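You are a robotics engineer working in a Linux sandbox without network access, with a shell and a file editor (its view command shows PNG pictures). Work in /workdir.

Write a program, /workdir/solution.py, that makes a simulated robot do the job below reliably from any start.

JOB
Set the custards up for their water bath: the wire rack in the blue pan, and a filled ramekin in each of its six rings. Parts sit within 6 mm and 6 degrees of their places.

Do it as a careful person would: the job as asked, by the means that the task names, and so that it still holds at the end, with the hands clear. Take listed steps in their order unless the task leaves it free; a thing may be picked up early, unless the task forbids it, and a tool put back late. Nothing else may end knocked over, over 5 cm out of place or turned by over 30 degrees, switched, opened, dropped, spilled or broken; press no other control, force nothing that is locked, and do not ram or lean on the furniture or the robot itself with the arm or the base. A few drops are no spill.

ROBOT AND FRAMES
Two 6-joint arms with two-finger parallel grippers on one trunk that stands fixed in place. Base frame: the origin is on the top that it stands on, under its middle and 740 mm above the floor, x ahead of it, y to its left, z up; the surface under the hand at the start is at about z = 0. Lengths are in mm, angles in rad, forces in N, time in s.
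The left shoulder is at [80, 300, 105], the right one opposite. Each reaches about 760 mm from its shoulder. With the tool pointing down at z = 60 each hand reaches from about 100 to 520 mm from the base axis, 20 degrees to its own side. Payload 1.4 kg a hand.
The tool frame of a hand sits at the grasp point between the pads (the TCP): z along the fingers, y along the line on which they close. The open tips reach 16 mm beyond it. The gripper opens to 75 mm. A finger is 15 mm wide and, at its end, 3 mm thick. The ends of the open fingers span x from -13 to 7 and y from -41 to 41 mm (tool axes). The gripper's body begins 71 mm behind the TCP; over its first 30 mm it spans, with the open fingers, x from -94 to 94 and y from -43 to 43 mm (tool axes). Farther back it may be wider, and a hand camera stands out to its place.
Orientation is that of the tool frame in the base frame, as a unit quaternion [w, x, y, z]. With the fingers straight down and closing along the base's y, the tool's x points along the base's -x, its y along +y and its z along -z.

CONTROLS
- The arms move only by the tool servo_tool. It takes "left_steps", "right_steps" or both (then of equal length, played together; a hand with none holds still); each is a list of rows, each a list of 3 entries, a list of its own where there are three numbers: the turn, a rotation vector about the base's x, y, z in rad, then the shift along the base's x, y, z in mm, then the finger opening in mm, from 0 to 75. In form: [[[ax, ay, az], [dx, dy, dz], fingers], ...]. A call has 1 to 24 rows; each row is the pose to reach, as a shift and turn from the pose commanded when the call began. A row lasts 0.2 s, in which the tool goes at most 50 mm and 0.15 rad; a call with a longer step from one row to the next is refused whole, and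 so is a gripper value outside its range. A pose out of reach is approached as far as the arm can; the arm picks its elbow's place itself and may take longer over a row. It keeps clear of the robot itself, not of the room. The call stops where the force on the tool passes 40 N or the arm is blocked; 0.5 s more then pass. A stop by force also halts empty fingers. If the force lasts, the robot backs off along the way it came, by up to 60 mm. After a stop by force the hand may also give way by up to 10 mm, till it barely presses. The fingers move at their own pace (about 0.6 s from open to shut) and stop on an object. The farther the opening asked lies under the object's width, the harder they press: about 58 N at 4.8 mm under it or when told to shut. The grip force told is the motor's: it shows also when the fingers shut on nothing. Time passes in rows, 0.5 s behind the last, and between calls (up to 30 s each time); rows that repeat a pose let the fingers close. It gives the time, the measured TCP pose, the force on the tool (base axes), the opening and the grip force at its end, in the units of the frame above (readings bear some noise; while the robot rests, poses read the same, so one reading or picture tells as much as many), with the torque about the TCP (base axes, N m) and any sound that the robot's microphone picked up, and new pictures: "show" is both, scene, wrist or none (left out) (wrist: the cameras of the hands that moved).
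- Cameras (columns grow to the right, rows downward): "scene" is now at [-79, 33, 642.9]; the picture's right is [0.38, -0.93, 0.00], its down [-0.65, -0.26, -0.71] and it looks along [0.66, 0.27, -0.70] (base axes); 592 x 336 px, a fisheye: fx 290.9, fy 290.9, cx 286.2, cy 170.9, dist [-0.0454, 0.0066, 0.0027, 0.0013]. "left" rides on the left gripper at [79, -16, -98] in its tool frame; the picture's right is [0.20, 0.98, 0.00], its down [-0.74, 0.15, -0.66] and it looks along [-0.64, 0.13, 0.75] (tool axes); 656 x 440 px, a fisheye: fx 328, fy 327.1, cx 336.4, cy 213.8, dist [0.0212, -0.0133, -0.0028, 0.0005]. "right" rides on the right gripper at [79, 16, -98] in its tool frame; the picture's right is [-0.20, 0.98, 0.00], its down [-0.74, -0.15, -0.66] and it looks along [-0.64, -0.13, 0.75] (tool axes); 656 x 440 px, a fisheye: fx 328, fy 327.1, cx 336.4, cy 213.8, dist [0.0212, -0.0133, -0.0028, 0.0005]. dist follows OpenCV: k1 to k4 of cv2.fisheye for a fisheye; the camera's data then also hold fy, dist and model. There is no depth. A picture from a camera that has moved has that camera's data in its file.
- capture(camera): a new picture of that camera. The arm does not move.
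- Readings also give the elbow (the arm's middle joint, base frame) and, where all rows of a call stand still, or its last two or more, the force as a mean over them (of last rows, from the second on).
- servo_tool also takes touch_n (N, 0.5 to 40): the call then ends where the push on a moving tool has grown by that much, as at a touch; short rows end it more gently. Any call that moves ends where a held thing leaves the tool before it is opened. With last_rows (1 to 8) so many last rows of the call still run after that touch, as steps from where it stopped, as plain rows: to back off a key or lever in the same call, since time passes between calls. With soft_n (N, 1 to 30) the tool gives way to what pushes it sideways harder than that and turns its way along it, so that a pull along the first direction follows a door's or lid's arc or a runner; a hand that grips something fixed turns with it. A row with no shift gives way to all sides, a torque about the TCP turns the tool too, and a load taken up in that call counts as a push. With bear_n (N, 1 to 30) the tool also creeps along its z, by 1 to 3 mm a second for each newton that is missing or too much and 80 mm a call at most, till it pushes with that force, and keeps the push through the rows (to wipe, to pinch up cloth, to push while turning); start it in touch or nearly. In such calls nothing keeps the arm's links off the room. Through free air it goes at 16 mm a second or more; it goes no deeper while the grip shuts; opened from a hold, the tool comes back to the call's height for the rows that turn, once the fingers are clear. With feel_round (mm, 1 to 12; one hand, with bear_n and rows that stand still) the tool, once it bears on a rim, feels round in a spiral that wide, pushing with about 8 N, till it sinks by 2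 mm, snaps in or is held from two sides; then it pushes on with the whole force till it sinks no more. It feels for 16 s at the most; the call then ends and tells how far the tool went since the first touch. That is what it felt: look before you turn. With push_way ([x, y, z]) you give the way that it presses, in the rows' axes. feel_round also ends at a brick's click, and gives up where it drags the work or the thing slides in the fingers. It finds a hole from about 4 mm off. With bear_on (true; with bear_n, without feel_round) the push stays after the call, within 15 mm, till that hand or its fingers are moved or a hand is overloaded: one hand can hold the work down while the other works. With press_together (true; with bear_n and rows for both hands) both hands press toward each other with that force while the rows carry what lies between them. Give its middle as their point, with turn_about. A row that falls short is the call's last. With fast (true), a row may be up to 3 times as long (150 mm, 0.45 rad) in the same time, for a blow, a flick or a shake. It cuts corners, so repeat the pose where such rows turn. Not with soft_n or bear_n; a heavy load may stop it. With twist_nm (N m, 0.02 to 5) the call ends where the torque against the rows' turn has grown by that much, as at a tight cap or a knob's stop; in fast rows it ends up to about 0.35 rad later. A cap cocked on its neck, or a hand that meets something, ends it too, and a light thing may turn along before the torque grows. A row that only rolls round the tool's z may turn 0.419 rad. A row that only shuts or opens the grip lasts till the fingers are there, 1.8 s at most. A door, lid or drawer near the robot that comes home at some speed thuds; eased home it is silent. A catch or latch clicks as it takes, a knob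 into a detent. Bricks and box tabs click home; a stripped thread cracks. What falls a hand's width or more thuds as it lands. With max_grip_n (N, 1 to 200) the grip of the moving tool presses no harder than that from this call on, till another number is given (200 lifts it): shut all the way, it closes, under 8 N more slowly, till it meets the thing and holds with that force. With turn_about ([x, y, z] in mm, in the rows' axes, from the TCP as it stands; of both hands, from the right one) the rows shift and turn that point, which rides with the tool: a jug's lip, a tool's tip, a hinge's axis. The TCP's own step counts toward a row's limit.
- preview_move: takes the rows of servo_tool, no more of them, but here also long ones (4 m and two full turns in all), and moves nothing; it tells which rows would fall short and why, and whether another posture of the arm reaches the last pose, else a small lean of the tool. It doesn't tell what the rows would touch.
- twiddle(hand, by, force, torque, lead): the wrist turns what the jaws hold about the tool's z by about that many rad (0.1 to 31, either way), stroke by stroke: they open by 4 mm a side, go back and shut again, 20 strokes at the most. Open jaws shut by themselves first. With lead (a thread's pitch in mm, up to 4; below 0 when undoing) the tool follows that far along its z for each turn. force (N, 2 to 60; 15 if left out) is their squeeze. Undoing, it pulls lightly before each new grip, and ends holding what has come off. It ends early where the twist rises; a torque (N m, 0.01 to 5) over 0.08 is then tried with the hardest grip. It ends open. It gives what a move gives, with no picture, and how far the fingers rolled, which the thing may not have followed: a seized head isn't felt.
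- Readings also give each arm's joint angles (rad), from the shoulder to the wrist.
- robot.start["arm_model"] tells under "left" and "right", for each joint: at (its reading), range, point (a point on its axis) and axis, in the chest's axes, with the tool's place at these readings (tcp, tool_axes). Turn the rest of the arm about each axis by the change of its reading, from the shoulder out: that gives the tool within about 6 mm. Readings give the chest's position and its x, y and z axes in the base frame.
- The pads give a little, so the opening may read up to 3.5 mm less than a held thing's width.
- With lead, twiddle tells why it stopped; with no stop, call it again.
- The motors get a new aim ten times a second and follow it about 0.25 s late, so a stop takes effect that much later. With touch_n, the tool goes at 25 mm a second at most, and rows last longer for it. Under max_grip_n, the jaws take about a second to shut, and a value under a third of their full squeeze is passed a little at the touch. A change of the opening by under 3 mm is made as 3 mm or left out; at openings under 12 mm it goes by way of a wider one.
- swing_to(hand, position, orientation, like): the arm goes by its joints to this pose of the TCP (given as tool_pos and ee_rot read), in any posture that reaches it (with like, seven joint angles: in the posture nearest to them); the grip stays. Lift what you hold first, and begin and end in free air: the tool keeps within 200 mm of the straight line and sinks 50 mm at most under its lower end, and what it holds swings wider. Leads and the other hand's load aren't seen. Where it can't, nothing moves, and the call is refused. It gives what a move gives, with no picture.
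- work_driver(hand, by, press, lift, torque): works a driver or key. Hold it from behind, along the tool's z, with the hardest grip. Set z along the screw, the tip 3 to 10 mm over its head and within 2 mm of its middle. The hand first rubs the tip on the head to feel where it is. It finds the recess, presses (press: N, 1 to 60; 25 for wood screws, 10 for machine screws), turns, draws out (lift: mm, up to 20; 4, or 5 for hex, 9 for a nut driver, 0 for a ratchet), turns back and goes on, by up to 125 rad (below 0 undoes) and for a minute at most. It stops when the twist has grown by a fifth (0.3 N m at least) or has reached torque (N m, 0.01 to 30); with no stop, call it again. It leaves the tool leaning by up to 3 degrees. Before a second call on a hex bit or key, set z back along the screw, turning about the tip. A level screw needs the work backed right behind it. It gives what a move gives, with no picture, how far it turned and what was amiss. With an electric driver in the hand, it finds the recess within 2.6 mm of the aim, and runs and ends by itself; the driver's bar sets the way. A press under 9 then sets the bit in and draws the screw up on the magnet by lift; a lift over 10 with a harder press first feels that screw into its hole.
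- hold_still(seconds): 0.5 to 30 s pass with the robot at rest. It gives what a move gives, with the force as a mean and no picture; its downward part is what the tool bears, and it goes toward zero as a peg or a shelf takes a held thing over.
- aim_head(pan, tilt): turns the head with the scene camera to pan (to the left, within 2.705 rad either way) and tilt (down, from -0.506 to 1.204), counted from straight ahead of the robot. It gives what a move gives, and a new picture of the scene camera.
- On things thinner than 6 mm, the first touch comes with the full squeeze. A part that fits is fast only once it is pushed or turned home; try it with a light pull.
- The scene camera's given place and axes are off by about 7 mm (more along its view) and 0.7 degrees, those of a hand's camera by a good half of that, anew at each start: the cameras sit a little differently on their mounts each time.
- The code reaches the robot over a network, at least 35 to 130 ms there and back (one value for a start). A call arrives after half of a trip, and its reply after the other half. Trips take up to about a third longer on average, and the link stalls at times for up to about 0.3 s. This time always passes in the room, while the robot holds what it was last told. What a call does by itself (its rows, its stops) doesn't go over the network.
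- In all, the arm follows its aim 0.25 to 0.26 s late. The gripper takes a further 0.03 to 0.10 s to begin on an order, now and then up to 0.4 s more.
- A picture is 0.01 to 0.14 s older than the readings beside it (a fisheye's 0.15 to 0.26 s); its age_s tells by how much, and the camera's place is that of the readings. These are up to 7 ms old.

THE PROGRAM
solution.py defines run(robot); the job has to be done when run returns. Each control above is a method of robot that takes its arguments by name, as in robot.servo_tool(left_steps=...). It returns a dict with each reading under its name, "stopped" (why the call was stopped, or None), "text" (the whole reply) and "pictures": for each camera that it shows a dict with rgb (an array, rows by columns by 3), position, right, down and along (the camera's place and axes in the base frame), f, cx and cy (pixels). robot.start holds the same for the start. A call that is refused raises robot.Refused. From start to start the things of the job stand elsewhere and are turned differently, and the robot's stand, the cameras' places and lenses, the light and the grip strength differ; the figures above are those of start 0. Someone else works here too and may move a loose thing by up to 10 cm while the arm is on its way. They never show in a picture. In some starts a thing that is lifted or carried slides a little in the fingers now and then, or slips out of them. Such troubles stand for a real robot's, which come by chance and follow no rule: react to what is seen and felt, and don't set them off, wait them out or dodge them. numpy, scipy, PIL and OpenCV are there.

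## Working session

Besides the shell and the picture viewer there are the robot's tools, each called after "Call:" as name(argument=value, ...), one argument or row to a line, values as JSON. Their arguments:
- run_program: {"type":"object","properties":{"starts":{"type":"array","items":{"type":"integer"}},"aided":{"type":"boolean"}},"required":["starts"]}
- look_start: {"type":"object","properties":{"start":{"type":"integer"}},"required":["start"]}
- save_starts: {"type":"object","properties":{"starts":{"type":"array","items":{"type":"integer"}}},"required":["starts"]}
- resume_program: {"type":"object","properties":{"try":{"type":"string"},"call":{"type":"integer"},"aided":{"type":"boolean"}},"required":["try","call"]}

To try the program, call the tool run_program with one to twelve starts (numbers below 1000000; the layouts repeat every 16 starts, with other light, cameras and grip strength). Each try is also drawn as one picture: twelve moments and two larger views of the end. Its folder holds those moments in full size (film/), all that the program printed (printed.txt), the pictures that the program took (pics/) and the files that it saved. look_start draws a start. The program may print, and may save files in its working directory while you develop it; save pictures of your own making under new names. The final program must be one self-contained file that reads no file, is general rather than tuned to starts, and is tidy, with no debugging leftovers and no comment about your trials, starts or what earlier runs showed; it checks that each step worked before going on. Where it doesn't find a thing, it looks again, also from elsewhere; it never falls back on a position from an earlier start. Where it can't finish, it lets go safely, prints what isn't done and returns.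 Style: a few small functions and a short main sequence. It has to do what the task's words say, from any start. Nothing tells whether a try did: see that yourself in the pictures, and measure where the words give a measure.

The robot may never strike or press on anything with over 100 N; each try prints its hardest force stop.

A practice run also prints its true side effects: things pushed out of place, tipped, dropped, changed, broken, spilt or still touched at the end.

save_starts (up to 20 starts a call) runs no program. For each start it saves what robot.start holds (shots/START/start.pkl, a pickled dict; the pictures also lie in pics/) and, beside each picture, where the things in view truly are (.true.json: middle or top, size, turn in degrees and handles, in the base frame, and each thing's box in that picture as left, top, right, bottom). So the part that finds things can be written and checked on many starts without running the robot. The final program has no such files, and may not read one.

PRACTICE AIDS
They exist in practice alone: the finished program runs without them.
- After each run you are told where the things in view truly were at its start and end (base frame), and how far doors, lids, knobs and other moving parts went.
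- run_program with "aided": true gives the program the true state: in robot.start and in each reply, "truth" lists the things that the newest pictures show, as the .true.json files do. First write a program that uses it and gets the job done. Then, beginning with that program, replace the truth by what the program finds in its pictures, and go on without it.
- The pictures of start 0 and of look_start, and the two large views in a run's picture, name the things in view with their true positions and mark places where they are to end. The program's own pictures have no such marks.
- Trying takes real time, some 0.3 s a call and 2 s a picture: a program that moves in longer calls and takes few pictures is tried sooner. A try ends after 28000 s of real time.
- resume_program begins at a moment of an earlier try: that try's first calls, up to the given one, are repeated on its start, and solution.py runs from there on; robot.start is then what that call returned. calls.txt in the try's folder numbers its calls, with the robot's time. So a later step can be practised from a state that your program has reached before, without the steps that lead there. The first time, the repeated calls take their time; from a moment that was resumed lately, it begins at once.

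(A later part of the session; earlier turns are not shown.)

View /workdir/pics/a.png

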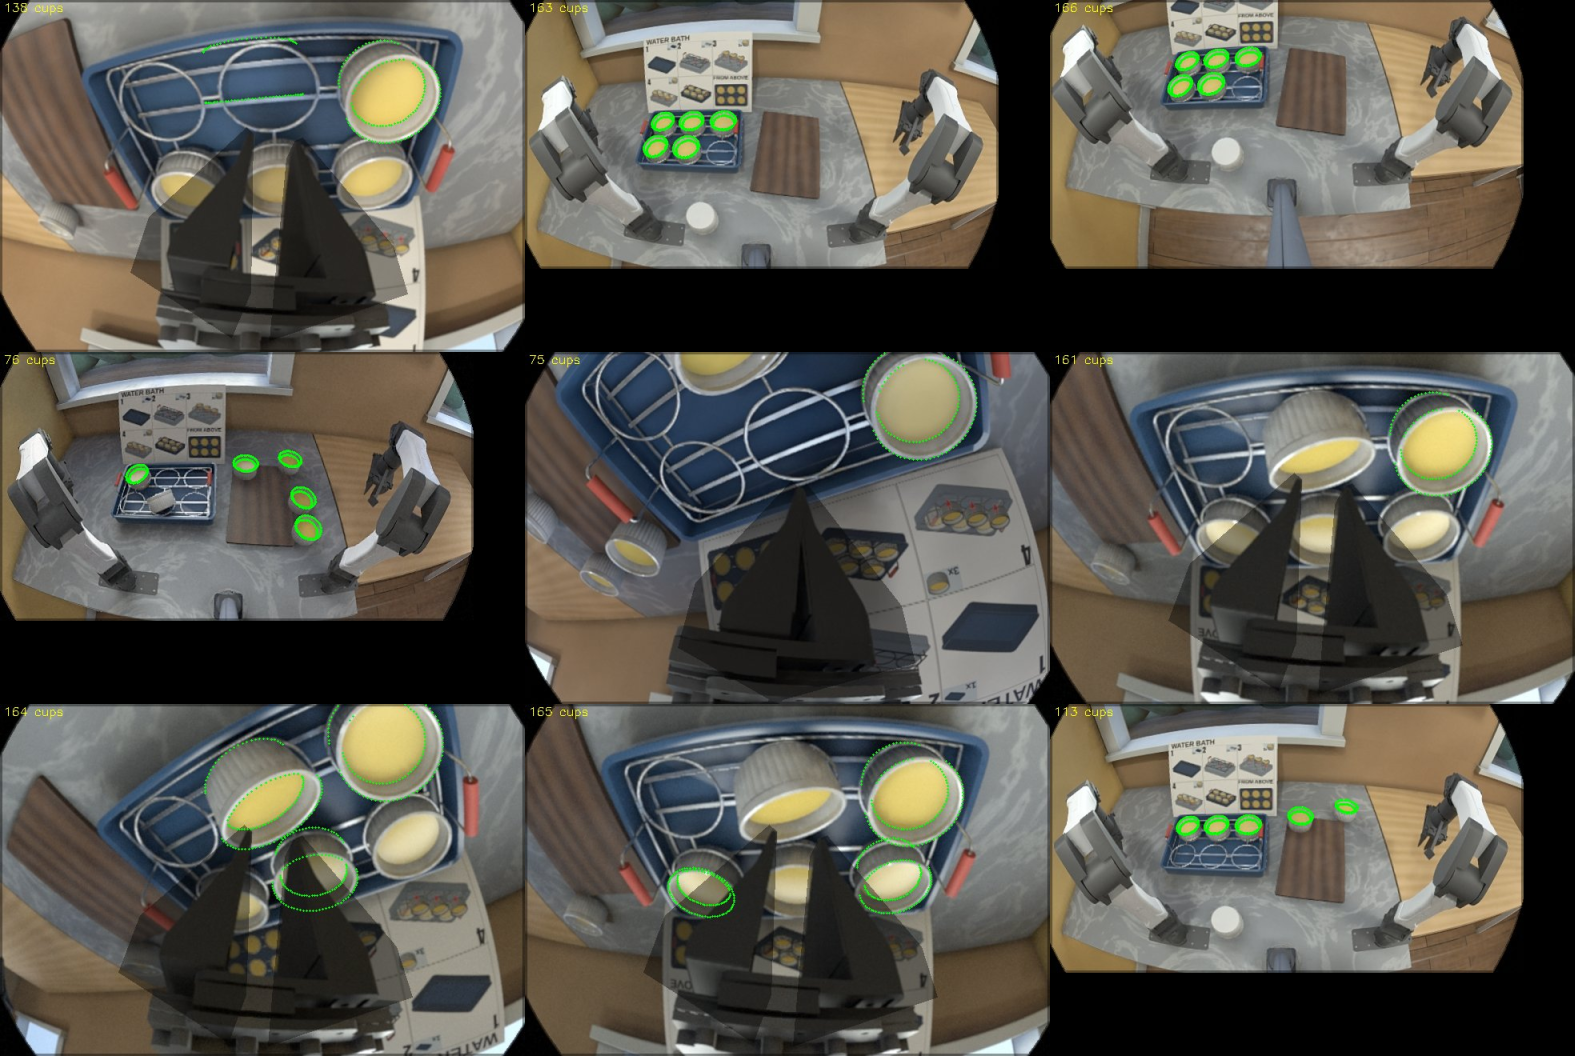

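```bash
cd /workdir && wc -l src/*.py && cat src/p4_task.py
```

```text
  126 src/p1_geom.py
  386 src/p2_vision.py
  188 src/p3_arm.py
  516 src/p4_task.py
 1216 total


# ---------------------------------------------------------------- moving about

WARY_Z = 175.0                   # of the empty hand while the rack may lie propped on the pan's rim
RIM_Z = 95.0, 132.0, 158.0       # of a carried ramekin: over the board, over the others, over the rack's handles
RACK_Z = 80.0                    # of the carried rack's feet
APART = 250.0                    # between the middles of rack and pan when the one is clear of the other
RING_OPENING, WALL_OPENING = 46.0, 22.0


def hand_pose(position, heading, lean):
    """The tool pointing down, its fingers leaning towards the heading."""
    return level_pose(position, heading) @ turn([0, -lean, 0]) @ POINTING_DOWN


def around(arm, heading, radius, height=0.0):
    return arm.base @ turn(UP * heading) @ shift([radius, 0, height])


def rise(arm):
    """Take the empty hand straight up, leaning it outwards as far as the reach demands."""
    if arm.tool[2, 3] < arm.cruise - 10:
        above = shift(UP * (arm.cruise - arm.tool[2, 3])) @ arm.tool
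        across = turn(UP * arm.bearing_to(above))[:3, 1]
        poses = [nudged(above, np.r_[-lean * across, 0, 0, 0]) for lean in range(0, 45, 4)]
        arm.move(next(filter(arm.reaches, poses), above), 30)


def park(arm):
    heading = 45 if arm.side == "left" else -30
    pose = hand_pose(around(arm, heading, 260, arm.cruise)[:3, 3], heading, 15)
    if gap(arm.tool, pose) > 15:
        rise(arm)
        arm.swing(pose)


def vantage(arm, target, swivel, back, height):
    """A tool pose from which the camera sees the target, the hand turned by about swivel from the arm's direction."""
    for z, farther, extra, lean in product((height, min(height, 135)), (0, 70, 140), (0, 40, -40, 70, -70), range(5, 50, 5)):
        heading = arm.bearing_to(target) + swivel + extra
        spot = level_pose(target[:3, 3], heading) @ shift([-back - farther - 2 * lean, 0, 0])
        spot = around(arm, arm.bearing_to(spot), max(gap(spot, arm.base), 175), z)
        pose = hand_pose(spot[:3, 3], heading, lean)
        right, down, ahead = apply(inverse(pose @ arm.mount), target[:3, 3])
        if abs(right) < 0.7 * ahead and down > -0.45 * ahead and arm.reaches(pose):
            return pose
    raise Trouble("a thing lies out of reach")


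def look_down_on(arm, target, swivel=0, back=20, height=None):
    pose = vantage(arm, target, swivel, back, height or arm.cruise)
    rise(arm)
    arm.swing(pose)
    return arm.look()


def grasp(arm, thing, pose, grip, opening):
    """Bring the open fingers to the grip, a tool pose in the thing's frame, and shut them."""
    arm.set_fingers(opening)
    for height, pace in ((40, 25), (4, 12)):
        arm.move(pose @ shift(UP * height) @ grip, pace)
        seen = locate(arm.look(), thing, pose)
        if gap(seen, pose) > 25:
            raise Trouble(f"the {thing.name} has been moved")
        pose = seen
    if np.linalg.norm(arm.settle(pose @ grip)[3:]) > 6:
        raise Trouble(f"the hand cannot get at the {thing.name}")
    arm.set_fingers(0)
    if not arm.holds:
        raise Trouble(f"the fingers missed the {thing.name}")
    arm.held = inverse(arm.tool) @ pose


def carry(arm, thing, pose, pace=25.0, within=np.inf):
    """Take what the hand holds to the pose and see how it sits in the fingers; gives the picture."""
    arm.settle(pose, pace, within)
    view = arm.look()
    if not arm.holds:
        raise Trouble(f"the {thing.name} slipped out of the fingers")
    arm.held = inverse(arm.tool) @ locate(view, thing, arm.load)
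    return view


def lower(arm, pose):
    """Ease the load down to the pose or till it rests, which the arm shows by lagging; gives the height left."""
    over, lag = arm.load[2, 3] - pose[2, 3], 0.0
    while over > 0.5 and lag < 10:
        step = min(max(over / 2, 5), 10)
        arm.move(shift(UP * (over - step)) @ pose)
        over, before = arm.load[2, 3] - pose[2, 3], over
        lag += step - (before - over)
    return over


def let_go(arm, opening):
    arm.set_fingers(opening)
    arm.move(shift(UP * 30) @ arm.tool, 12)
    rise(arm)


def free_hand(arm):
    """Put back what the hand still holds, along the way it came, and lift the hand clear."""
    if arm.holds:
        origin, *way = arm.trail or [arm.load]
        for pose in reversed(way):
            if gap(pose, arm.load) > 10 or pose[2, 3] > arm.load[2, 3] + 10:
                arm.move(pose, 20)
        lower(arm, shift(UP * -10) @ origin)
        let_go(arm, arm.width + 18)
    arm.held = np.eye(4)
    rise(arm)


# ---------------------------------------------------------------- what is known of the table

class Job:
    def __init__(self, robot):
        self.robot, self.left, self.right = robot, Arm(robot, "left"), Arm(robot, "right")
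        self.pan = self.rack = None
        self.setbacks = 0     # in the step at hand
        self.drift = np.array([2.0, -1.3])  # of the rack, in its axes, as the leaning hand bears down on it
        self.filled = set()   # numbers of the rings that hold a ramekin
        self.loose = []       # poses of the other ramekins

    def bath(self, *rings):
        """The rack as it looks in the pan, with the ramekins set so far and perhaps others in these rings."""
        return RACK._replace(outline=partial(bath_outline, self.filled.union(rings)), may_tilt=False)

    def seat(self, ring):
        return self.rack @ shift(RINGS[ring] + UP * SEAT_Z)

    def find_bath(self, view, *rings):
        self.rack = locate(view, self.bath(*rings), self.rack, 130)
        self.pan = shift(UP * -PAN_FLOOR) @ self.rack

    def clearance(self, points):
        """Least distance from the points to the pan, the handles, the leaflet, the ramekins and the robot."""
        x, y, z = apply(inverse(self.pan), points).T
        gaps = [np.maximum(np.abs(box_distance(x, y, PAN_X, PAN_Y) + 3.5) - 3.5, z - PAN_H),
                np.maximum(box_distance(np.abs(x) - HANDLE_X, y, 6.5, 36), z - HANDLE_Z - 10),
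                np.maximum(PAN_Y + 15 + 0.4 * z - y, np.abs(x) - 225)]
        posts = [(cup, RIM_R) for cup in self.loose + [self.seat(ring) for ring in self.filled]]
        posts += [(foot @ shift(UP * 300), 70) for foot in (self.left.base, self.right.base, np.eye(4))]
        for post, radius in posts:
            x, y, z = apply(inverse(post), points).T
            gaps.append(np.maximum(np.hypot(x, y) - radius, z))
        return np.min(gaps)


def table_views(job):
    """Pictures of the table: from the head with the arms out of the way, then from the hands."""
    park(job.left)
    park(job.right)
    for pan, tilt in ((0.0, 0.9), (-0.5, 0.9), (0.55, 0.85), (0.0, 1.15)):
        yield View(job.robot.aim_head(pan=pan, tilt=tilt)["pictures"]["scene"])
    for arm, inwards in ((job.left, -1), (job.right, 1)):
        for heading, radius in product((-20, 20, 60), (400, 220)):
            yield look_down_on(arm, around(arm, inwards * heading, radius))
        park(arm)


def look_into_pan(job):
    return look_down_on(job.left, job.pan, heading_of(job.pan) + 90 - job.left.bearing_to(job.pan), 45)


def find_pan(job):
    for view in table_views(job):
        found = best_fit(view, pan_outline, candidates(view, PAN, np.array([350.0, 150, 0]), 350, 5), (1, 5, 20, 8))
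        snap("head pan", view, [(pan_outline, found.pose)]); note("head pan", found.match, int(found.count), p6(found.pose))  # dev
        if found.match > 0.7 and found.count > 110:
            return levelled(facing(found.pose, -90, 180), 0)
    raise Trouble("cannot find the pan")


def sight_pan(job):
    """Find the pan with the hand's camera; if it is clear, also its far end from the posture that sets the rack in."""
    job.pan = locate(look_into_pan(job), PAN, job.pan, 130, LEVEL)
    if gap(job.rack, job.pan) > APART:
        end = job.pan @ shift([PAN_X, -30, 0])
        view = look_down_on(job.left, end, heading_of(end) - job.left.bearing_to(end), 25, 90)
        job.pan = locate(view, PAN, job.pan, 130, (0.5, 1, 6, 2))


def find_rack(job):
    """Seek the rack on the table and, as it may have fallen there, on the pan's rim."""
    arm = job.left
    spots = [around(arm, *place) for place in ((40, 400), (10, 270), (70, 400), (5, 400), (-30, 400), (-60, 400))]
    for spot in spots if job.rack is None else [job.rack] + spots:
        for _ in range(2):   # what is only glimpsed gets a second look
            view = look_down_on(arm, spot)
            guesses = [pose for z in (0, 22, 45) for pose in candidates(view, RACK, np.r_[spot[:2, 3], z], 200, 5)]
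            found = best_fit(view, rack_outline, guesses, LOOSE)
            found = best_fit(view, rack_outline, leanings(found.pose), LOOSE)
            snap("find rack", view, [(rack_outline, found.pose)]); note("find rack", found.match, int(found.count), p6(found.pose))  # dev
            if found.match > 0.7 and found.count > 200:
                return found.pose
            if found.match < 0.55:
                break
            spot = found.pose
    raise Trouble("cannot find the rack")


def calibrate(arm, thing, pose, height):
    """Learn the arm's errors from several views of a level thing; gives the thing's pose."""
    for count, (swivel, aside) in enumerate(((25, 50), (0, -60), (-35, 10))):
        target = level_pose(pose[:3, 3], arm.bearing_to(pose)) @ shift([0, aside, 0])
        view = look_down_on(arm, target, swivel, 40)
        guesses = [view.pose @ turn([x, y, 0]) @ inverse(view.pose) @ pose for x, y in product((0, -4, 4, -8, 8), repeat=2)]
        seen = locate(view, thing, best_fit(view, thing.outline, guesses, LOOSE).pose, 60, LOOSE)
        pose = arm.learn(seen, height, count > 0)
    return pose


def find_ramekins(job):
    """Note the ramekins that are not in their rings, the nearest to the left arm first; gives the picture."""
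    seats = [job.seat(ring) for ring in job.filled]
    for view in table_views(job):
        cups = ramekins_in(view, np.array([350.0, 50]), 480, 20, AFAR)
        job.loose = sorted((cup for cup in cups if all(gap(cup, seat) > 50 for seat in seats)),
                           key=partial(gap, job.left.base))
        if job.loose:
            return view
    raise Trouble("cannot find another ramekin")


def free_spot(job, view):
    """A plain, free patch of the table that both arms reach with ease."""
    colour, handy = cv2.blur(view.blue, (5, 5)), shift([170, 10, 0])

    def cost(spot):
        disc = apply(spot, np.vstack([circle(radius, UP, 16)[0] for radius in (30, 60)]))
        return (gap(spot, handy) + 400 * np.ptp(read(colour, view.pixels(disc)[None]))
                + 5 * max(0, 90 - job.clearance(spot[None, :3, 3])))

    return shift(UP * CUP_H) @ min((shift([x, y, 0]) for x in range(140, 330, 15) for y in range(-110, 140, 15)), key=cost)


# ---------------------------------------------------------------- the rack

def ring_pinch(lean):
    """Fingers inside the two middle rings, both edges of each finger on the wire."""
    return hand_pose(UP * RING_Z, 0, lean) @ shift([7.5, 0, 4.5])


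def pick_rack(job):
    arm, sighted = job.left, job.rack
    seen = locate(look_down_on(arm, sighted), RACK, sighted, 130, LOOSE)
    seen = facing(seen, arm.bearing_to(seen) - 25 if gap(seen, job.pan) > APART else -90, 180)
    for height, rack, lean in product((RACK_Z, 50, 25), (seen, seen @ turn(UP * 180)), (8, 12, 16, 21, 2, 26)):
        if all(arm.reaches(stop @ ring_pinch(lean)) for stop in (rack, rack @ shift(UP * 40), levelled(rack, height))):
            break
    else:
        raise Trouble("the rack is out of reach")
    note("PICK RACK", height, lean, p6(rack))  # dev
    grasp(arm, RACK, rack, ring_pinch(lean), RING_OPENING)
    if gap(sighted, job.pan) < 30:
        # Seen together with the pan, and now again from this posture, the rack shows how far the two views differ.
        job.pan = shift(arm.load[:3, 3] - sighted[:3, 3]) @ job.pan
    carry(arm, RACK, levelled(arm.load, height), 15)


def set_in_pan(job):
    arm, rack = job.left, job.left.load
    if abs(heading_of(rack) - heading_of(job.pan)) > 20:
        # The rack is turned well short of the leaflet; the wrist allows the last of the turn only near the pan.
        aside = job.pan @ shift([-125, -55, RACK_Z])
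        spot = shift([min(rack[0, 3], aside[0, 3]), rack[1, 3], RACK_Z])
        turned = max(heading_of(aside), arm.bearing_to(spot) - 100)
        for heading in (heading_of(rack), (heading_of(rack) + turned) / 2):
            arm.move(spot @ turn(UP * heading))
        carry(arm, RACK, spot @ turn(UP * turned))
        carry(arm, RACK, aside)
    carry(arm, RACK, levelled(job.pan, RACK_Z))
    view = carry(arm, RACK, levelled(job.pan, job.pan[2, 3] + 62), 12, 2)
    hide_rack(view, arm.load)
    pan = fit(view, pan_outline, job.pan, (0.7, 2, 4, 2), 6)
    snap("pan", view, [(pan_outline, pan.pose)]); note("HOVER pan", pan.match, int(pan.count), p6(pan.pose), step_between(job.pan, pan.pose))  # dev
    if pan.match < 0.6 or gap(pan.pose, job.pan) > 10:
        raise Trouble("the pan is not where it was seen")
    place = levelled(pan.pose, pan.pose[2, 3] + PAN_FLOOR) @ shift([*-job.drift, 0])
    arm.settle(shift(UP * 28) @ place, 10, 1.5)
    if lower(arm, shift(UP * -2) @ place) > 12:
        raise Trouble("the rack has caught on the pan's rim")
    job.rack = arm.load
    let_go(arm, RING_OPENING)


def rack_in_place(job, just_set=False):
    """Whether the rack lies flat in the middle of the pan."""
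    view = look_into_pan(job)
    job.rack = facing(locate(view, job.bath()._replace(may_tilt=True), job.rack, 130), heading_of(job.pan), 180)
    pan = best_fit(view, pan_outline, around_guess(job.rack @ shift(UP * -PAN_FLOOR), 4), FLAT, 5)
    miss = inverse(pan.pose) @ job.rack
    note("RACK MISS", pan.match, step_between(pan.pose, job.rack), tilt_of(job.rack), job.rack[2, 3])  # dev
    if pan.match < 0.7 or tilt_of(job.rack) > 3.5 or job.rack[2, 3] > PAN_H / 2:
        return False
    if just_set:
        job.drift += miss[:2, 3] / 2
    return abs(heading_of(miss)) < 3 and gap(miss, np.eye(4)) < min(3.2 + job.setbacks / 2, 4.5)


def set_rack(job):
    job.left.cruise = WARY_Z
    job.pan = find_pan(job)
    job.rack = find_rack(job)
    if not job.left.sightings:
        job.rack = calibrate(job.left, RACK, job.rack, 0)
    if gap(job.rack, job.pan) > 30 or not rack_in_place(job):
        sight_pan(job)
        pick_rack(job)
        set_in_pan(job)
        if not rack_in_place(job, just_set=True):
            raise Trouble("the rack does not sit in the middle of the pan")
    job.left.cruise = TRAVEL_Z
    job.rack = calibrate(job.left, job.bath(), job.rack, PAN_FLOOR)


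# ---------------------------------------------------------------- the ramekins

# Points on the fingers' outer edges and on the gripper's body, in the tool frame.
FINGER_EDGES = [(7, 2.5, 16), (8, 7, -12), (8.5, 18, -40)], [(-5, 2.5, 16), (-24, 7, -10), (-46, 18, -42)]
HAND = np.vstack([finger_points(polyline(edge, 8)[0], side, WALL_OPENING) for side in (-1, 1) for edge in FINGER_EDGES]
                 + list(product((-48, 14, 55, 94), (-40, 0, 40), (-75, -100))))


def wall_pinch(side, lean):
    """Fingers flat on the wall at the ramekin's left or right side, their tips above the custard."""
    wall = shift([0, side * (RIM_R - 2.6), -4.5]) @ turn([-side * TAPER, 0, 0])
    return wall @ hand_pose([0, 0, 0], 0, lean) @ shift([1.5, 0, -11])


def waypoint(arm, cup):
    """The place near a ramekin's at which the arm moves freely."""
    return around(arm, np.clip(arm.bearing_to(cup), -60, 60), np.clip(gap(cup, arm.base) - 90, 260, 380))


def carry_height(job, start, end):
    """The least height at which a ramekin passes clear of everything from the one place to the other."""
    foot = np.vstack([circle(RIM_R + 12, [x, y, -CUP_H], 16)[0] for x, y in np.linspace(start[:2, 3], end[:2, 3], 20)])
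    heights = RIM_Z if len(job.loose) + len(job.filled) >= 5 else RIM_Z[1:]   # an unseen one may stand anywhere
    return next((z for z in heights if job.clearance(foot + UP * z) > 20), RIM_Z[-1])


def lift_for(job, arm, pose):
    """Lift the ramekin as high as its way to the pose demands; gives the pose at that height."""
    height = carry_height(job, arm.load, pose)
    if height > arm.load[2, 3] + 5:
        arm.move(levelled(arm.load, height + 3), 15)
    return levelled(pose, height)


def best_posture(job, arm, cup, grip):
    """The cost of working on a ramekin at this pose with this grip, and its frame turned to suit best."""
    options, height = [], carry_height(job, cup, waypoint(arm, cup))
    for swivel in range(-90, 91, 15):
        pose = facing(cup, arm.bearing_to(cup) + swivel)
        options.append((abs(swivel) / 8 + 3 * max(0, 12 - job.clearance(apply(pose @ grip, HAND))), pose))
    for cost, pose in sorted(options, key=lambda option: option[0]):
        if all(arm.reaches(stop @ grip) for stop in (levelled(pose, height), pose @ shift(UP * 40), pose)):
            return cost, pose
    return np.inf, cup


def best_pinch(job, arm, cup, goal):
    """The grip that suits both the ramekin and its goal best, and the ramekin's frame for it.

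    After a setback, the two sides of the ramekin are favoured by turns.
    """
    best, shunned = (np.inf, None, None), (-1) ** job.setbacks
    for lean, side in product(range(12, 50, 5), (-1, 1)):
        if lean < best[0]:
            grip = wall_pinch(side, lean)
            cost, pose = best_posture(job, arm, cup, grip)
            if cost < np.inf:
                cost += lean + best_posture(job, arm, goal, grip)[0] + (side == shunned) * 5 * job.setbacks
            if cost < best[0]:
                best = (cost, grip, pose)
                note("   pinch", side, lean, cost, heading_of(pose) - arm.bearing_to(pose))  # dev
    if best[1] is None:
        raise Trouble("a ramekin is out of reach")
    return best[1:]


def pick_ramekin(job, arm, cup, goal):
    """Take up the loose ramekin nearest to that pose, with a grip that also suits the goal."""
    seats = [job.seat(ring) for ring in job.filled]
    seen = ramekins_in(look_down_on(arm, cup), cup[:3, 3], 170, 8, LOOSE)
    seen = sorted((other for other in seen if all(gap(other, seat) > 40 for seat in seats)), key=partial(gap, cup))
    if not seen or gap(seen[0], cup) > 60:
        raise Trouble("a ramekin is not where it was seen")
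    job.loose = seen[1:] + [other for other in job.loose if all(gap(other, known) > 55 for known in seen + [cup])]
    grip, cup = best_pinch(job, arm, seen[0], goal)
    grasp(arm, RAMEKIN, cup, grip, WALL_OPENING + 6)
    carry(arm, RAMEKIN, shift(UP * 25) @ cup, 8)
    carry(arm, RAMEKIN, lift_for(job, arm, waypoint(arm, cup)), 20)


def set_on_table(job, arm, spot):
    spot = best_posture(job, arm, spot, inverse(arm.held))[1]
    arm.move(lift_for(job, arm, waypoint(arm, spot)))
    carry(arm, RAMEKIN, lift_for(job, arm, spot), 20)
    carry(arm, RAMEKIN, shift(UP * 22) @ spot, 15)
    lower(arm, shift(UP * -8) @ spot)
    cup = arm.load
    let_go(arm, WALL_OPENING)
    return cup


def sight_ring(job, pose, pace, within=np.inf):
    """Carry the ramekin to the pose, and find the rack anew in the same picture."""
    view = carry(job.left, RAMEKIN, pose, pace, within)
    hide_ramekin(view, job.left.load)
    job.find_bath(view)


def set_in_ring(job, ring):
    arm = job.left
    sight_ring(job, lift_for(job, arm, waypoint(arm, job.seat(ring))), 25)
    seat = best_posture(job, arm, job.seat(ring), inverse(arm.held))[1]
    sight_ring(job, lift_for(job, arm, seat), 20, 3)
    for _ in range(3):
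        for height in (45, 27):
            sight_ring(job, shift(UP * height) @ facing(job.seat(ring), heading_of(seat)), 12, 2)
        seat = facing(job.seat(ring), heading_of(seat))
        arm.settle(shift(UP * 24) @ seat, within=1.5)
        over = lower(arm, shift(UP * -2) @ seat)
        note("OVER", over, step_between(seat, arm.load))  # dev
        if over < 12:
            return let_go(arm, WALL_OPENING)
    raise Trouble("a ramekin has caught on its ring")


def inspect_ring(job, ring):
    """Note whether a ramekin sits right in the ring; gives one that is in the ring's way instead, if any."""
    job.filled.discard(ring)
    view = look_down_on(job.left, job.seat(ring), (0, -25, 25)[job.setbacks % 3], 10)
    job.find_bath(view, ring)
    seat = job.seat(ring)
    cup = fit(view, partial(ramekin_outline, in_ring=True), seat, CLOSE, 4)
    placed = inverse(seat) @ cup.pose
    snap("seated", view, [(partial(ramekin_outline, in_ring=True), cup.pose)]); note("RING", ring, cup.match, int(cup.count), placed[:3, 3], tilt_of(placed))  # dev
    if cup.match > 0.7 and tilt_of(placed) < 5 and np.hypot(*placed[:2, 3]) < 6 and abs(placed[2, 3]) < 6:
        job.filled.add(ring)
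        return None
    for cup in ramekins_in(view, seat[:3, 3], 100, 5, LOOSE):
        if gap(cup, seat) < 85:
            return cup
    bare = fit(view, partial(empty_ring_outline, ring, job.filled), job.rack, FIXED, 1)
    note("BARE", ring, bare.match, int(bare.count))  # dev
    if bare.match < 0.55 or bare.count < 12:
        raise Trouble(f"cannot tell whether ring {ring + 1} is empty")
    return None


def fetch_ramekin(job):
    """The pose of a ramekin that the left arm can take; one that is too far is first brought nearer."""
    view = find_ramekins(job)
    cup = job.loose[job.setbacks // 3 % len(job.loose)]
    arm = min(job.left, job.right, key=lambda arm: gap(cup, arm.base))
    if gap(cup, job.left.base) > 460 or (arm is job.right and (cup[0, 3] < 120 or job.setbacks % 3 == 2)):
        park(job.left)
        if not arm.sightings and job.setbacks < 2:
            calibrate(arm, job.bath(), job.rack, PAN_FLOOR)
        spot = free_spot(job, view)
        note("RELAY", arm.side, p6(cup), p6(spot))  # dev
        pick_ramekin(job, arm, cup, spot)
        cup = set_on_table(job, arm, spot)
    park(job.right)
    return cup


def fill_ring(job, ring):
    park(job.right)
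    astray = inspect_ring(job, ring)
    if ring not in job.filled:
        cup = fetch_ramekin(job) if astray is None else astray
        note("FILL", ring, p6(cup))  # dev
        pick_ramekin(job, job.left, cup, job.seat(ring))
        set_in_ring(job, ring)
        inspect_ring(job, ring)
    if ring not in job.filled:
        raise Trouble(f"the ramekin does not sit right in ring {ring + 1}")


# ---------------------------------------------------------------- the job

def persist(job, step, *arguments):
    """Try a step till it works, freeing the hands after each setback; gives whether it did."""
    for job.setbacks in range(12):
        try:
            for arm in (job.left, job.right):
                free_hand(arm)
            step(job, *arguments)
            return True
        except (Trouble, job.robot.Refused) as trouble:
            print("Setback:", trouble)
            note("SETBACK", job.left.reading["time_s"], trouble)  # dev
    return False


def stand_clear(job):
    park(job.left)
    park(job.right)


def run(robot):
    job = Job(robot)
    if persist(job, set_rack):
        for ring in list(range(6)) * 2:   # the second round checks each ring once more
            persist(job, fill_ring, ring)
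        empty = [ring + 1 for ring in range(6) if ring not in job.filled]
        print(f"Not done: no ramekin sits in rings {empty}." if empty else "The rack and all six ramekins are set.")
    else:
        print("Not done: the rack is not in the pan, and no ramekin is set.")
    persist(job, stand_clear)
```

```bash
cd /workdir && cat src/p2_vision.py
```

```text
class Trouble(Exception):
    """A step did not work out."""


# ---------------------------------------------------------------- pictures

class View:
    """A fisheye picture, the pose of its camera, and a mask of the pixels worth reading."""

    def __init__(self, picture, pose=None):
        self.pose = stated_pose(picture) if pose is None else pose
        self.focal = np.array([picture["f"], picture.get("fy", picture["f"])])
        self.centre = np.array([picture["cx"], picture["cy"]])
        self.lens = np.r_[np.asarray(picture.get("dist", np.zeros(4)))[::-1], 1.0]
        self.rgb = picture["rgb"]
        self.tone = np.log(self.rgb.astype(np.float32) + 12)
        red, green, blue = cv2.split(self.tone)
        self.bright = (red + green + blue) / 3
        self.creamy = 1.6 * green - blue
        self.blue = blue - red
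        lit = cv2.blur(self.rgb.max(axis=2), (5, 5)) > 6
        self.clear = cv2.erode(lit.astype(np.uint8), np.ones((7, 7)), borderValue=0)

    @property
    def eye(self):
        return self.pose[:3, 3]

    def pixels(self, points):
        p = (np.asarray(points) - self.eye) @ self.pose[:3, :3]
        radius = np.hypot(p[..., 0], p[..., 1]) + 1e-9
        angle = np.arctan2(radius, p[..., 2])
        scale = angle * np.polyval(self.lens, np.minimum(angle, 1.5) ** 2) / radius
        return self.centre + self.focal * p[..., :2] * scale[..., None]

    def hide(self, points):
        """Mask out what lies behind the convex hull of these points."""
        hull = cv2.convexHull(np.round(self.pixels(points)).astype(np.int32))
        cv2.fillConvexPoly(self.clear, hull, 0)


def stated_pose(picture):
    return frame(picture["position"], [picture["right"], picture["down"], picture["along"]])


def read(image, pixels, mode=cv2.INTER_LINEAR):
    return cv2.remap(image, pixels.astype(np.float32), None, mode)


# A probe tells, from the picture's values beside a line, how well an edge or a wire runs there.

def wire_probe(view, at, width):
    left, right = at(view.tone, -width / 2 - 1.3), at(view.tone, width / 2 + 1.3)
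    cores = [at(view.tone, width * k) for k in (-0.3, 0, 0.3)]
    apart = [np.mean([np.linalg.norm(c - side, axis=2) for c in cores], axis=0) for side in (left, right)]
    return (np.minimum(*apart) - 0.3 * np.linalg.norm(left - right, axis=2)) / 0.2


def rim_probe(view, at, width):
    core = at(view.bright, 0)
    rises = [core - at(view.bright, side * (width / 2 + 1)) for side in (-1, 1)]
    return (np.minimum(*rises) + 0.5 * np.minimum(np.maximum(*rises), 0.3)) / 0.2


def fall(at, image):
    """Drop of the image's value from the inner to the outer side of the line."""
    return at(image, -1.5) + at(image, -0.7) - at(image, 0.7) - at(image, 1.5)


def custard_probe(view, at, width):
    return fall(at, view.creamy) / 0.4


def enamel_probe(view, at, width):
    """Goes by the surplus of blue over the surroundings' tint, which a reflection on the enamel does not lessen."""
    tint = np.exp(np.percentile(at(view.blue, 3 * width), 70))
    surplus = np.maximum(np.exp(view.tone[..., 2]) - tint * np.exp(view.tone[..., 0]), 0)
    return fall(at, surplus) / (0.5 * np.percentile(at(surplus, -width / 2), 75) + 5)


def china_probe(view, at, width):
    change = fall(at, view.tone)
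    return np.linalg.norm(change, axis=2) * np.where(change.sum(axis=2) > 0, 1, 0.6) / 0.6


def finger_probe(view, at, width):
    change = fall(at, view.tone)
    return np.linalg.norm(change, axis=2) * np.where(change.sum(axis=2) < 0, 1, 0.5) / 0.8


# ---------------------------------------------------------------- outlines of the things

# Points of an outline, directions along it, directions to its outer side, probe and width.
Part = namedtuple("Part", "points along outward probe width")


def part(curve, probe, width=0.0, keep=slice(None)):
    points, along = curve[0][keep], curve[1][keep]
    return Part(points, along, np.cross(along, UP), probe, width)


def sight_line(points, eye, z):
    """Where the lines from the points to the eye pass the height z."""
    return points + (eye - points) * (z - points[:, 2:]) / (eye[2] - points[:, 2:])


def rack_outline(eye):
    wires = [circle(RING_R, ring + UP * RING_Z) for ring in RINGS]
    bars = []
    for s in (-1, 1):
        wires.append(polyline([(-146, s * 102, RING_Z), (146, s * 102, RING_Z)], 8))
        wires.append(polyline([(s * HANDLE_X, -92, RING_Z), (s * HANDLE_X, 92, RING_Z)], 8))
        for t in (-1, 1):
            wires.append(polyline([(s * HANDLE_X, t * 35, z) for z in (RING_Z + 5, HANDLE_Z - 8)], 5))
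            bars.append(polyline([(x, s * 54 + t * 20, BAR_Z) for x in (-140, 140)], 12))
    grips = [polyline([(s * HANDLE_X, y, HANDLE_Z) for y in (-22, 22)], 4) for s in (-1, 1)]
    return [part(joined(wires), wire_probe, 2.8), part(joined(bars), wire_probe, 5.5),
            part(joined(grips), wire_probe, 13.0)]


def pan_outline(eye):
    """The sides of the pan that have a clear silhouette: the flange's, or the foot's where that shows beyond it."""
    parts, (least, most) = [], (0.45, 9) if eye[2] > 450 else (0.12, 1.6)
    for x, y, z in ((PAN_X, PAN_Y, PAN_H - 1.5), (PAN_X - 5, PAN_Y - 5, 1)):
        sides = [((x, 16 - y), (x, y - 16)), ((x - 16, y), (16 - x, y)),
                 ((-x, y - 16), (-x, 16 - y)), ((16 - x, -y), (x - 16, -y))]
        points, along = joined([polyline([(*a, z), (*b, z)], 5) for a, b in sides])
        beyond = ((eye - points) * np.cross(along, UP)).sum(axis=1) / (eye[2] - z)
        clear = (-most < beyond) & (beyond < least) if z > 1 else beyond > 0.45
        parts.append(part((points, along), enamel_probe, PAN_FLANGE, clear))
    return parts


def ramekin_outline(eye, in_ring=False):
    """The custard's border and the ramekin's silhouette; from afar or in a ring, the rim stands in for that."""
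    def radius_at(points, z):
        return np.linalg.norm(sight_line(points, eye, z)[:, :2], axis=1)

    bead, along = circle(RIM_R - BEAD_R, -UP * BEAD_R, 72)
    across = BEAD_R * unit(np.cross(along, eye - bead))
    front = ((eye - bead) * (np.cross(along, UP) - UP * np.radians(TAPER))).sum(axis=1)
    custard = circle(CUSTARD_R, -UP * CUSTARD_DEPTH, 72)
    parts = [part(custard, custard_probe, keep=radius_at(custard[0], -BEAD_R) < RIM_R - 2 * BEAD_R - 1),
             part((bead - across, along), custard_probe, keep=radius_at(bead - across, -CUSTARD_DEPTH) < CUSTARD_R - 1)]
    rim = part((bead + across / 4, along), rim_probe, 3.4)
    if np.linalg.norm(eye) > 330:
        return parts + [rim]
    foot = part(circle(FOOT_R, -UP * FOOT_DEPTH, 72), china_probe, keep=front > 8)
    return parts + [part((bead + across, along), china_probe, keep=front < 0), rim if in_ring else foot]


def behind_ramekin(points, eye, ring, margin):
    hidden = np.zeros(len(points), bool)
    for depth in (0, 15, 30, 45):
        centre = RINGS[ring] + UP * (SEAT_Z - depth)
        off_axis = np.linalg.norm(sight_line(points, eye, centre[2]) - centre, axis=1)
        hidden |= (off_axis < RIM_R + margin - depth / 8) & (points[:, 2] < centre[2])
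    return hidden


def bath_outline(filled, eye):
    """What the pan's wall and the ramekins in the filled rings leave in sight of the rack."""
    parts = []
    for piece in rack_outline(eye):
        x, y, _ = sight_line(piece.points, eye, PAN_H - PAN_FLOOR).T
        seen = (box_distance(x, y, PAN_X - PAN_FLANGE, PAN_Y - PAN_FLANGE) < -2) | (piece.points[:, 2] > PAN_H)
        for ring in filled:
            seen &= ~behind_ramekin(piece.points, eye, ring, 2)
        parts.append(part(piece, piece.probe, piece.width, seen))
    return parts


def empty_ring_outline(ring, filled, eye):
    """The wires in sight that a ramekin in this ring would hide."""
    return [part(piece, piece.probe, piece.width, behind_ramekin(piece.points, eye, ring, -3))
            for piece in bath_outline(filled, eye)]


FINGER_BACK = [(7.0, 2.5, 16), (8.2, 6.8, -12.2), (8.5, 18.1, -40)]
FINGER_FACE = [(7.0, 0, 16), (-5.1, 0, 16), (-24.3, 0, -10), (-45.6, 0, -42)]


def finger_points(corners, side, opening):
    return (np.array(corners) + [0, opening / 2, 0]) * [1, side, 1]


def finger_outline(opening):
    """The edges of both fingers that the hand's camera sees against the room, in the tool frame."""
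    parts = []
    for side in (-1, 1):
        for corners, outward in ((FINGER_BACK, side), (FINGER_FACE, -side)):
            points, along = polyline(finger_points(corners, side, opening), 3)
            parts.append(Part(points, along, np.tile([0, outward, 0], (len(points), 1)), finger_probe, 0.0))
    return parts


def hide_fingers(view, tool, opening):
    root = [(14, 32, -52), (14, 32, -72), (14, -2, -72), (-48, -2, -72), (9, 4, 18), (-7, -1, 18)]
    for side in (-1, 1):
        view.hide(apply(tool, finger_points(FINGER_BACK + FINGER_FACE + root, side, opening)))


def hide_ramekin(view, pose):
    view.hide(apply(pose, np.vstack([circle(RIM_R + 2, UP)[0], circle(FOOT_R + 1, -UP * CUP_H)[0]])))


def hide_rack(view, pose):
    for piece in rack_outline(view.eye):
        starts, ends = (apply(pose, piece.points + way * piece.along) for way in (-6, 6))
        widths = piece.width * view.focal[0] / np.linalg.norm(starts - view.eye, axis=1)
        for start, end, width in zip(view.pixels(starts), view.pixels(ends), widths):
            cv2.line(view.clear, np.int32(start), np.int32(end), 0, int(width) + 5)


# ---------------------------------------------------------------- fitting outlines to pictures

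Fit = namedtuple("Fit", "pose match count")
LOOSE, LEVEL, CLOSE = (6, 6, 20, 12), (1, 6, 20, 4), (1.5, 2, 8, 6)
AFAR, FLAT, FIXED = (5, 5, 20, 6), (0.1, 3, 10, 0.3), (0.1, 0.1, 0.1, 0.1)


def in_sight(view, pose, outline):
    """The parts of the outline, each cut down to the points that the picture can show."""
    parts = []
    for piece in outline(apply(inverse(pose), view.eye)):
        if len(piece.points):
            seen = read(view.clear, view.pixels(apply(pose, piece.points))[None], cv2.INTER_NEAREST)[0] > 0
            parts.append(Part(*(values[seen] for values in piece[:3]), piece.probe, piece.width))
    return [piece for piece in parts if len(piece.points)]


def find_edges(view, pose, piece, spread):
    """For each point of the piece: where the picture shows it, the normal there, and a weight."""
    points = apply(pose, piece.points)
    pixels = view.pixels(points)
    along = unit(view.pixels(apply(pose, piece.points + piece.along)) - pixels)
    normal = along[:, ::-1] * [1, -1]
    outer = view.pixels(apply(pose, piece.points + piece.outward)) - pixels
    normal *= np.where((normal * outer).sum(axis=1) < 0, -1, 1)[:, None]
    width = piece.width * view.focal[0] / np.linalg.norm(points - view.eye, axis=1)[:, None]
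    offsets = np.linspace(-2, 2, 41) * max(spread, 2)

    def at(image, aside):
        line = pixels[:, None] + (offsets + aside)[..., None] * normal[:, None]
        return sum(read(image, line + k * along[:, None]) for k in (-1.5, 0, 1.5)) / 3

    answer = piece.probe(view, at, width)
    best = np.argmax(answer * np.exp(-0.5 * (offsets / max(spread, 2)) ** 2), axis=1)
    found = pixels + offsets[best, None] * normal
    weight = np.clip(answer[np.arange(len(best)), best] - 0.25, 0, 1) * read(view.clear, found[None], cv2.INTER_NEAREST)[0]
    return piece.points, found, normal, weight


def fit(view, outline, guess, slack, spread=10.0):
    """Pull an outline onto the picture from a guess that is good to slack (tilt, turn, place, height).

    Gives the pose, the share of the visible outline that the picture bears out, and its count of points.
    """
    pose, stiffness = guess, np.diag(np.repeat(2 / np.array(slack), [2, 1, 2, 1]))
    for reach in np.r_[np.geomspace(spread * view.focal[0] / np.linalg.norm(guess[:3, 3] - view.eye), 2, 6), 2]:
        pieces = in_sight(view, pose, outline)
        if not pieces:
            return Fit(guess, 0.0, 0)
        points, found, normal, weight = map(np.concatenate, zip(*[find_edges(view, pose, p, reach) for p in pieces]))

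        def misses(candidate):
            return ((view.pixels(apply(candidate, points)) - found) * normal).sum(axis=1)

        slope = np.array([misses(nudged(pose, 0.01 * e)) - misses(pose) for e in np.eye(6)]).T / 0.01
        for _ in range(5):
            miss = misses(pose)
            trust = np.sqrt(weight / (1 + (3 * miss / reach) ** 2))
            rows = np.vstack([slope * trust[:, None], stiffness])
            wanted = -np.r_[miss * trust, stiffness @ step_between(guess, pose)]
            pose = nudged(pose, np.linalg.lstsq(rows, wanted, rcond=None)[0])
    good = np.minimum(2 * weight, 1) * (np.abs(misses(pose)) < 1.5)
    return Fit(pose, good.sum() / max(len(good), 1), good.sum())


def merit(found):
    return found.count * found.match ** 2


def best_fit(view, outline, guesses, slack, spread=10.0):
    return max((fit(view, outline, guess, slack, spread) for guess in guesses), key=merit, default=Fit(np.eye(4), 0.0, 0))


# ---------------------------------------------------------------- searching pictures

def wire_distance(x, y):
    rings = [np.abs(np.hypot(x - ring[0], y - ring[1]) - RING_R) for ring in RINGS]
    return np.min(rings + [np.abs(box_distance(x, y, HANDLE_X, 102))], axis=0)


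def thin_lines(view):
    plain = np.log(cv2.medianBlur(view.rgb, 15).astype(np.float32) + 12)
    return np.minimum(np.linalg.norm(view.tone - plain, axis=2), 0.3)


def blue_patches(view):
    return np.maximum(view.blue, np.percentile(view.blue[view.clear > 0], 50))


def creamy_patches(view):
    return np.maximum(view.creamy, np.percentile(view.creamy[view.clear > 0], 70))


# Seen from above at the height level, a thing's shade is higher where shape(x, y) is below zero
# than in a band around that. size bounds it; yaws are the turns to try; a turn by period leaves it alike.
Thing = namedtuple("Thing", "name outline shade shape band level size yaws period may_tilt")
PAN = Thing("pan", pan_outline, blue_patches,
            lambda x, y: np.abs(box_distance(x, y, PAN_X, PAN_Y) + 15) - 15, 25, 45, 235, range(-180, 0, 6), 180, False)
RACK = Thing("rack", rack_outline, thin_lines,
             lambda x, y: wire_distance(x, y) - 4, 8, RING_Z, 200, range(-90, 90, 3), 180, True)
RAMEKIN = Thing("ramekin", ramekin_outline, creamy_patches,
                lambda x, y: np.hypot(x, y) - 30, 20, -CUSTARD_DEPTH, 54, [0], 0.01, True)


def candidates(view, thing, centre, radius, count):
    """The level poses within radius of the centre that look most like the thing."""
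    cell = 3.0
    span, reach = (np.arange(-(r // cell), r // cell + 1) * cell for r in (radius + thing.size, thing.size))
    x, y = np.meshgrid(span, span)
    ground = centre + np.dstack([x, y, np.full_like(x, thing.level)])
    pixels = view.pixels(ground)
    valid = np.float32(read(view.clear, pixels, cv2.INTER_NEAREST) * (unit(view.eye - ground)[..., 2] > 0.25))
    shade = read(thing.shade(view), pixels) * valid

    def mean_under(mask):
        kernel = np.float32(mask / mask.sum())
        cover = cv2.filter2D(valid, -1, kernel)
        return cv2.filter2D(shade, -1, kernel) / np.maximum(cover, 0.01), np.maximum(cover, 0)

    scores = []
    for yaw in thing.yaws:
        local = np.dstack(np.meshgrid(reach, reach)) @ turn(UP * yaw)[:2, :2]
        distance = thing.shape(local[..., 0], local[..., 1])
        inner, inner_cover = mean_under(distance < 0)
        outer, outer_cover = mean_under((distance >= 0) & (distance < thing.band))
        scores.append((inner - outer) * np.sqrt(np.minimum(inner_cover, outer_cover)))
    score, yaws, poses = np.array(scores) * (np.hypot(x, y) < radius), np.array(thing.yaws), []
    while len(poses) < count and score.max() > 0:
        k, i, j = np.unravel_index(np.argmax(score), score.shape)
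        poses.append(level_pose(centre + [x[i, j], y[i, j], 0], yaws[k]))
        score[np.abs(yaws - yaws[k]) < 15] *= np.hypot(x - x[i, j], y - y[i, j]) > 45
    return poses


def leanings(pose):
    return [nudged(pose, np.r_[x, y, 0, 0, 0, 0]) for x, y in ((0, 0), (11, 0), (-11, 0), (0, 11), (0, -11))]


def around_guess(pose, distance):
    return [shift([x, y, 0]) @ pose for x, y in product((0, -distance, distance), repeat=2)]


def locate(view, thing, guess, radius=40, slack=CLOSE):
    """The pose of a thing last known at the guess; if it is not there, it is sought within the radius."""
    found = max((fit(view, thing.outline, guess, slack, spread) for spread in (3, 10)), key=merit)
    if found.match < 0.8:
        near = [facing(pose, heading_of(guess), thing.period) for pose in candidates(view, thing, guess[:3, 3], radius, 5)]
        if thing.may_tilt:
            other = best_fit(view, thing.outline, near + leanings(guess), LOOSE)
        else:
            other = best_fit(view, thing.outline, near, LEVEL)
        note("   search", thing.name, found.match, int(found.count), "->", other.match, int(other.count))  # dev
        if other.match > found.match + 0.1 and other.count > found.count:
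            found = other
    snap(thing.name, view, [(thing.outline, found.pose)]); note(thing.name, found.match, int(found.count), p6(found.pose), "d", step_between(guess, found.pose))  # dev
    if found.match < 0.55 or found.count < 30:
        raise Trouble(f"cannot see the {thing.name}")
    return facing(found.pose, heading_of(guess), thing.period)


def ramekins_in(view, centre, radius, tries, slack):
    """The poses of the ramekins that the picture shows within the radius of the centre."""
    cups = []
    for guess in candidates(view, RAMEKIN, np.r_[centre[:2], CUP_H + 5], radius, tries):
        found = fit(view, ramekin_outline, guess, slack)
        if 0.25 < found.match < 0.9:
            found = best_fit(view, ramekin_outline, leanings(guess) + around_guess(guess, 9)[1:], slack)
        if found.match > 0.78 and found.count > 55 and all(gap(found.pose, cup) > 60 for cup in cups):
            cups.append(found.pose)
        if found.match > 0.66: note("   cup?", found.match, int(found.count), p6(found.pose))  # dev
    snap("cups", view, [(ramekin_outline, cup) for cup in cups])  # dev
    return cups
```

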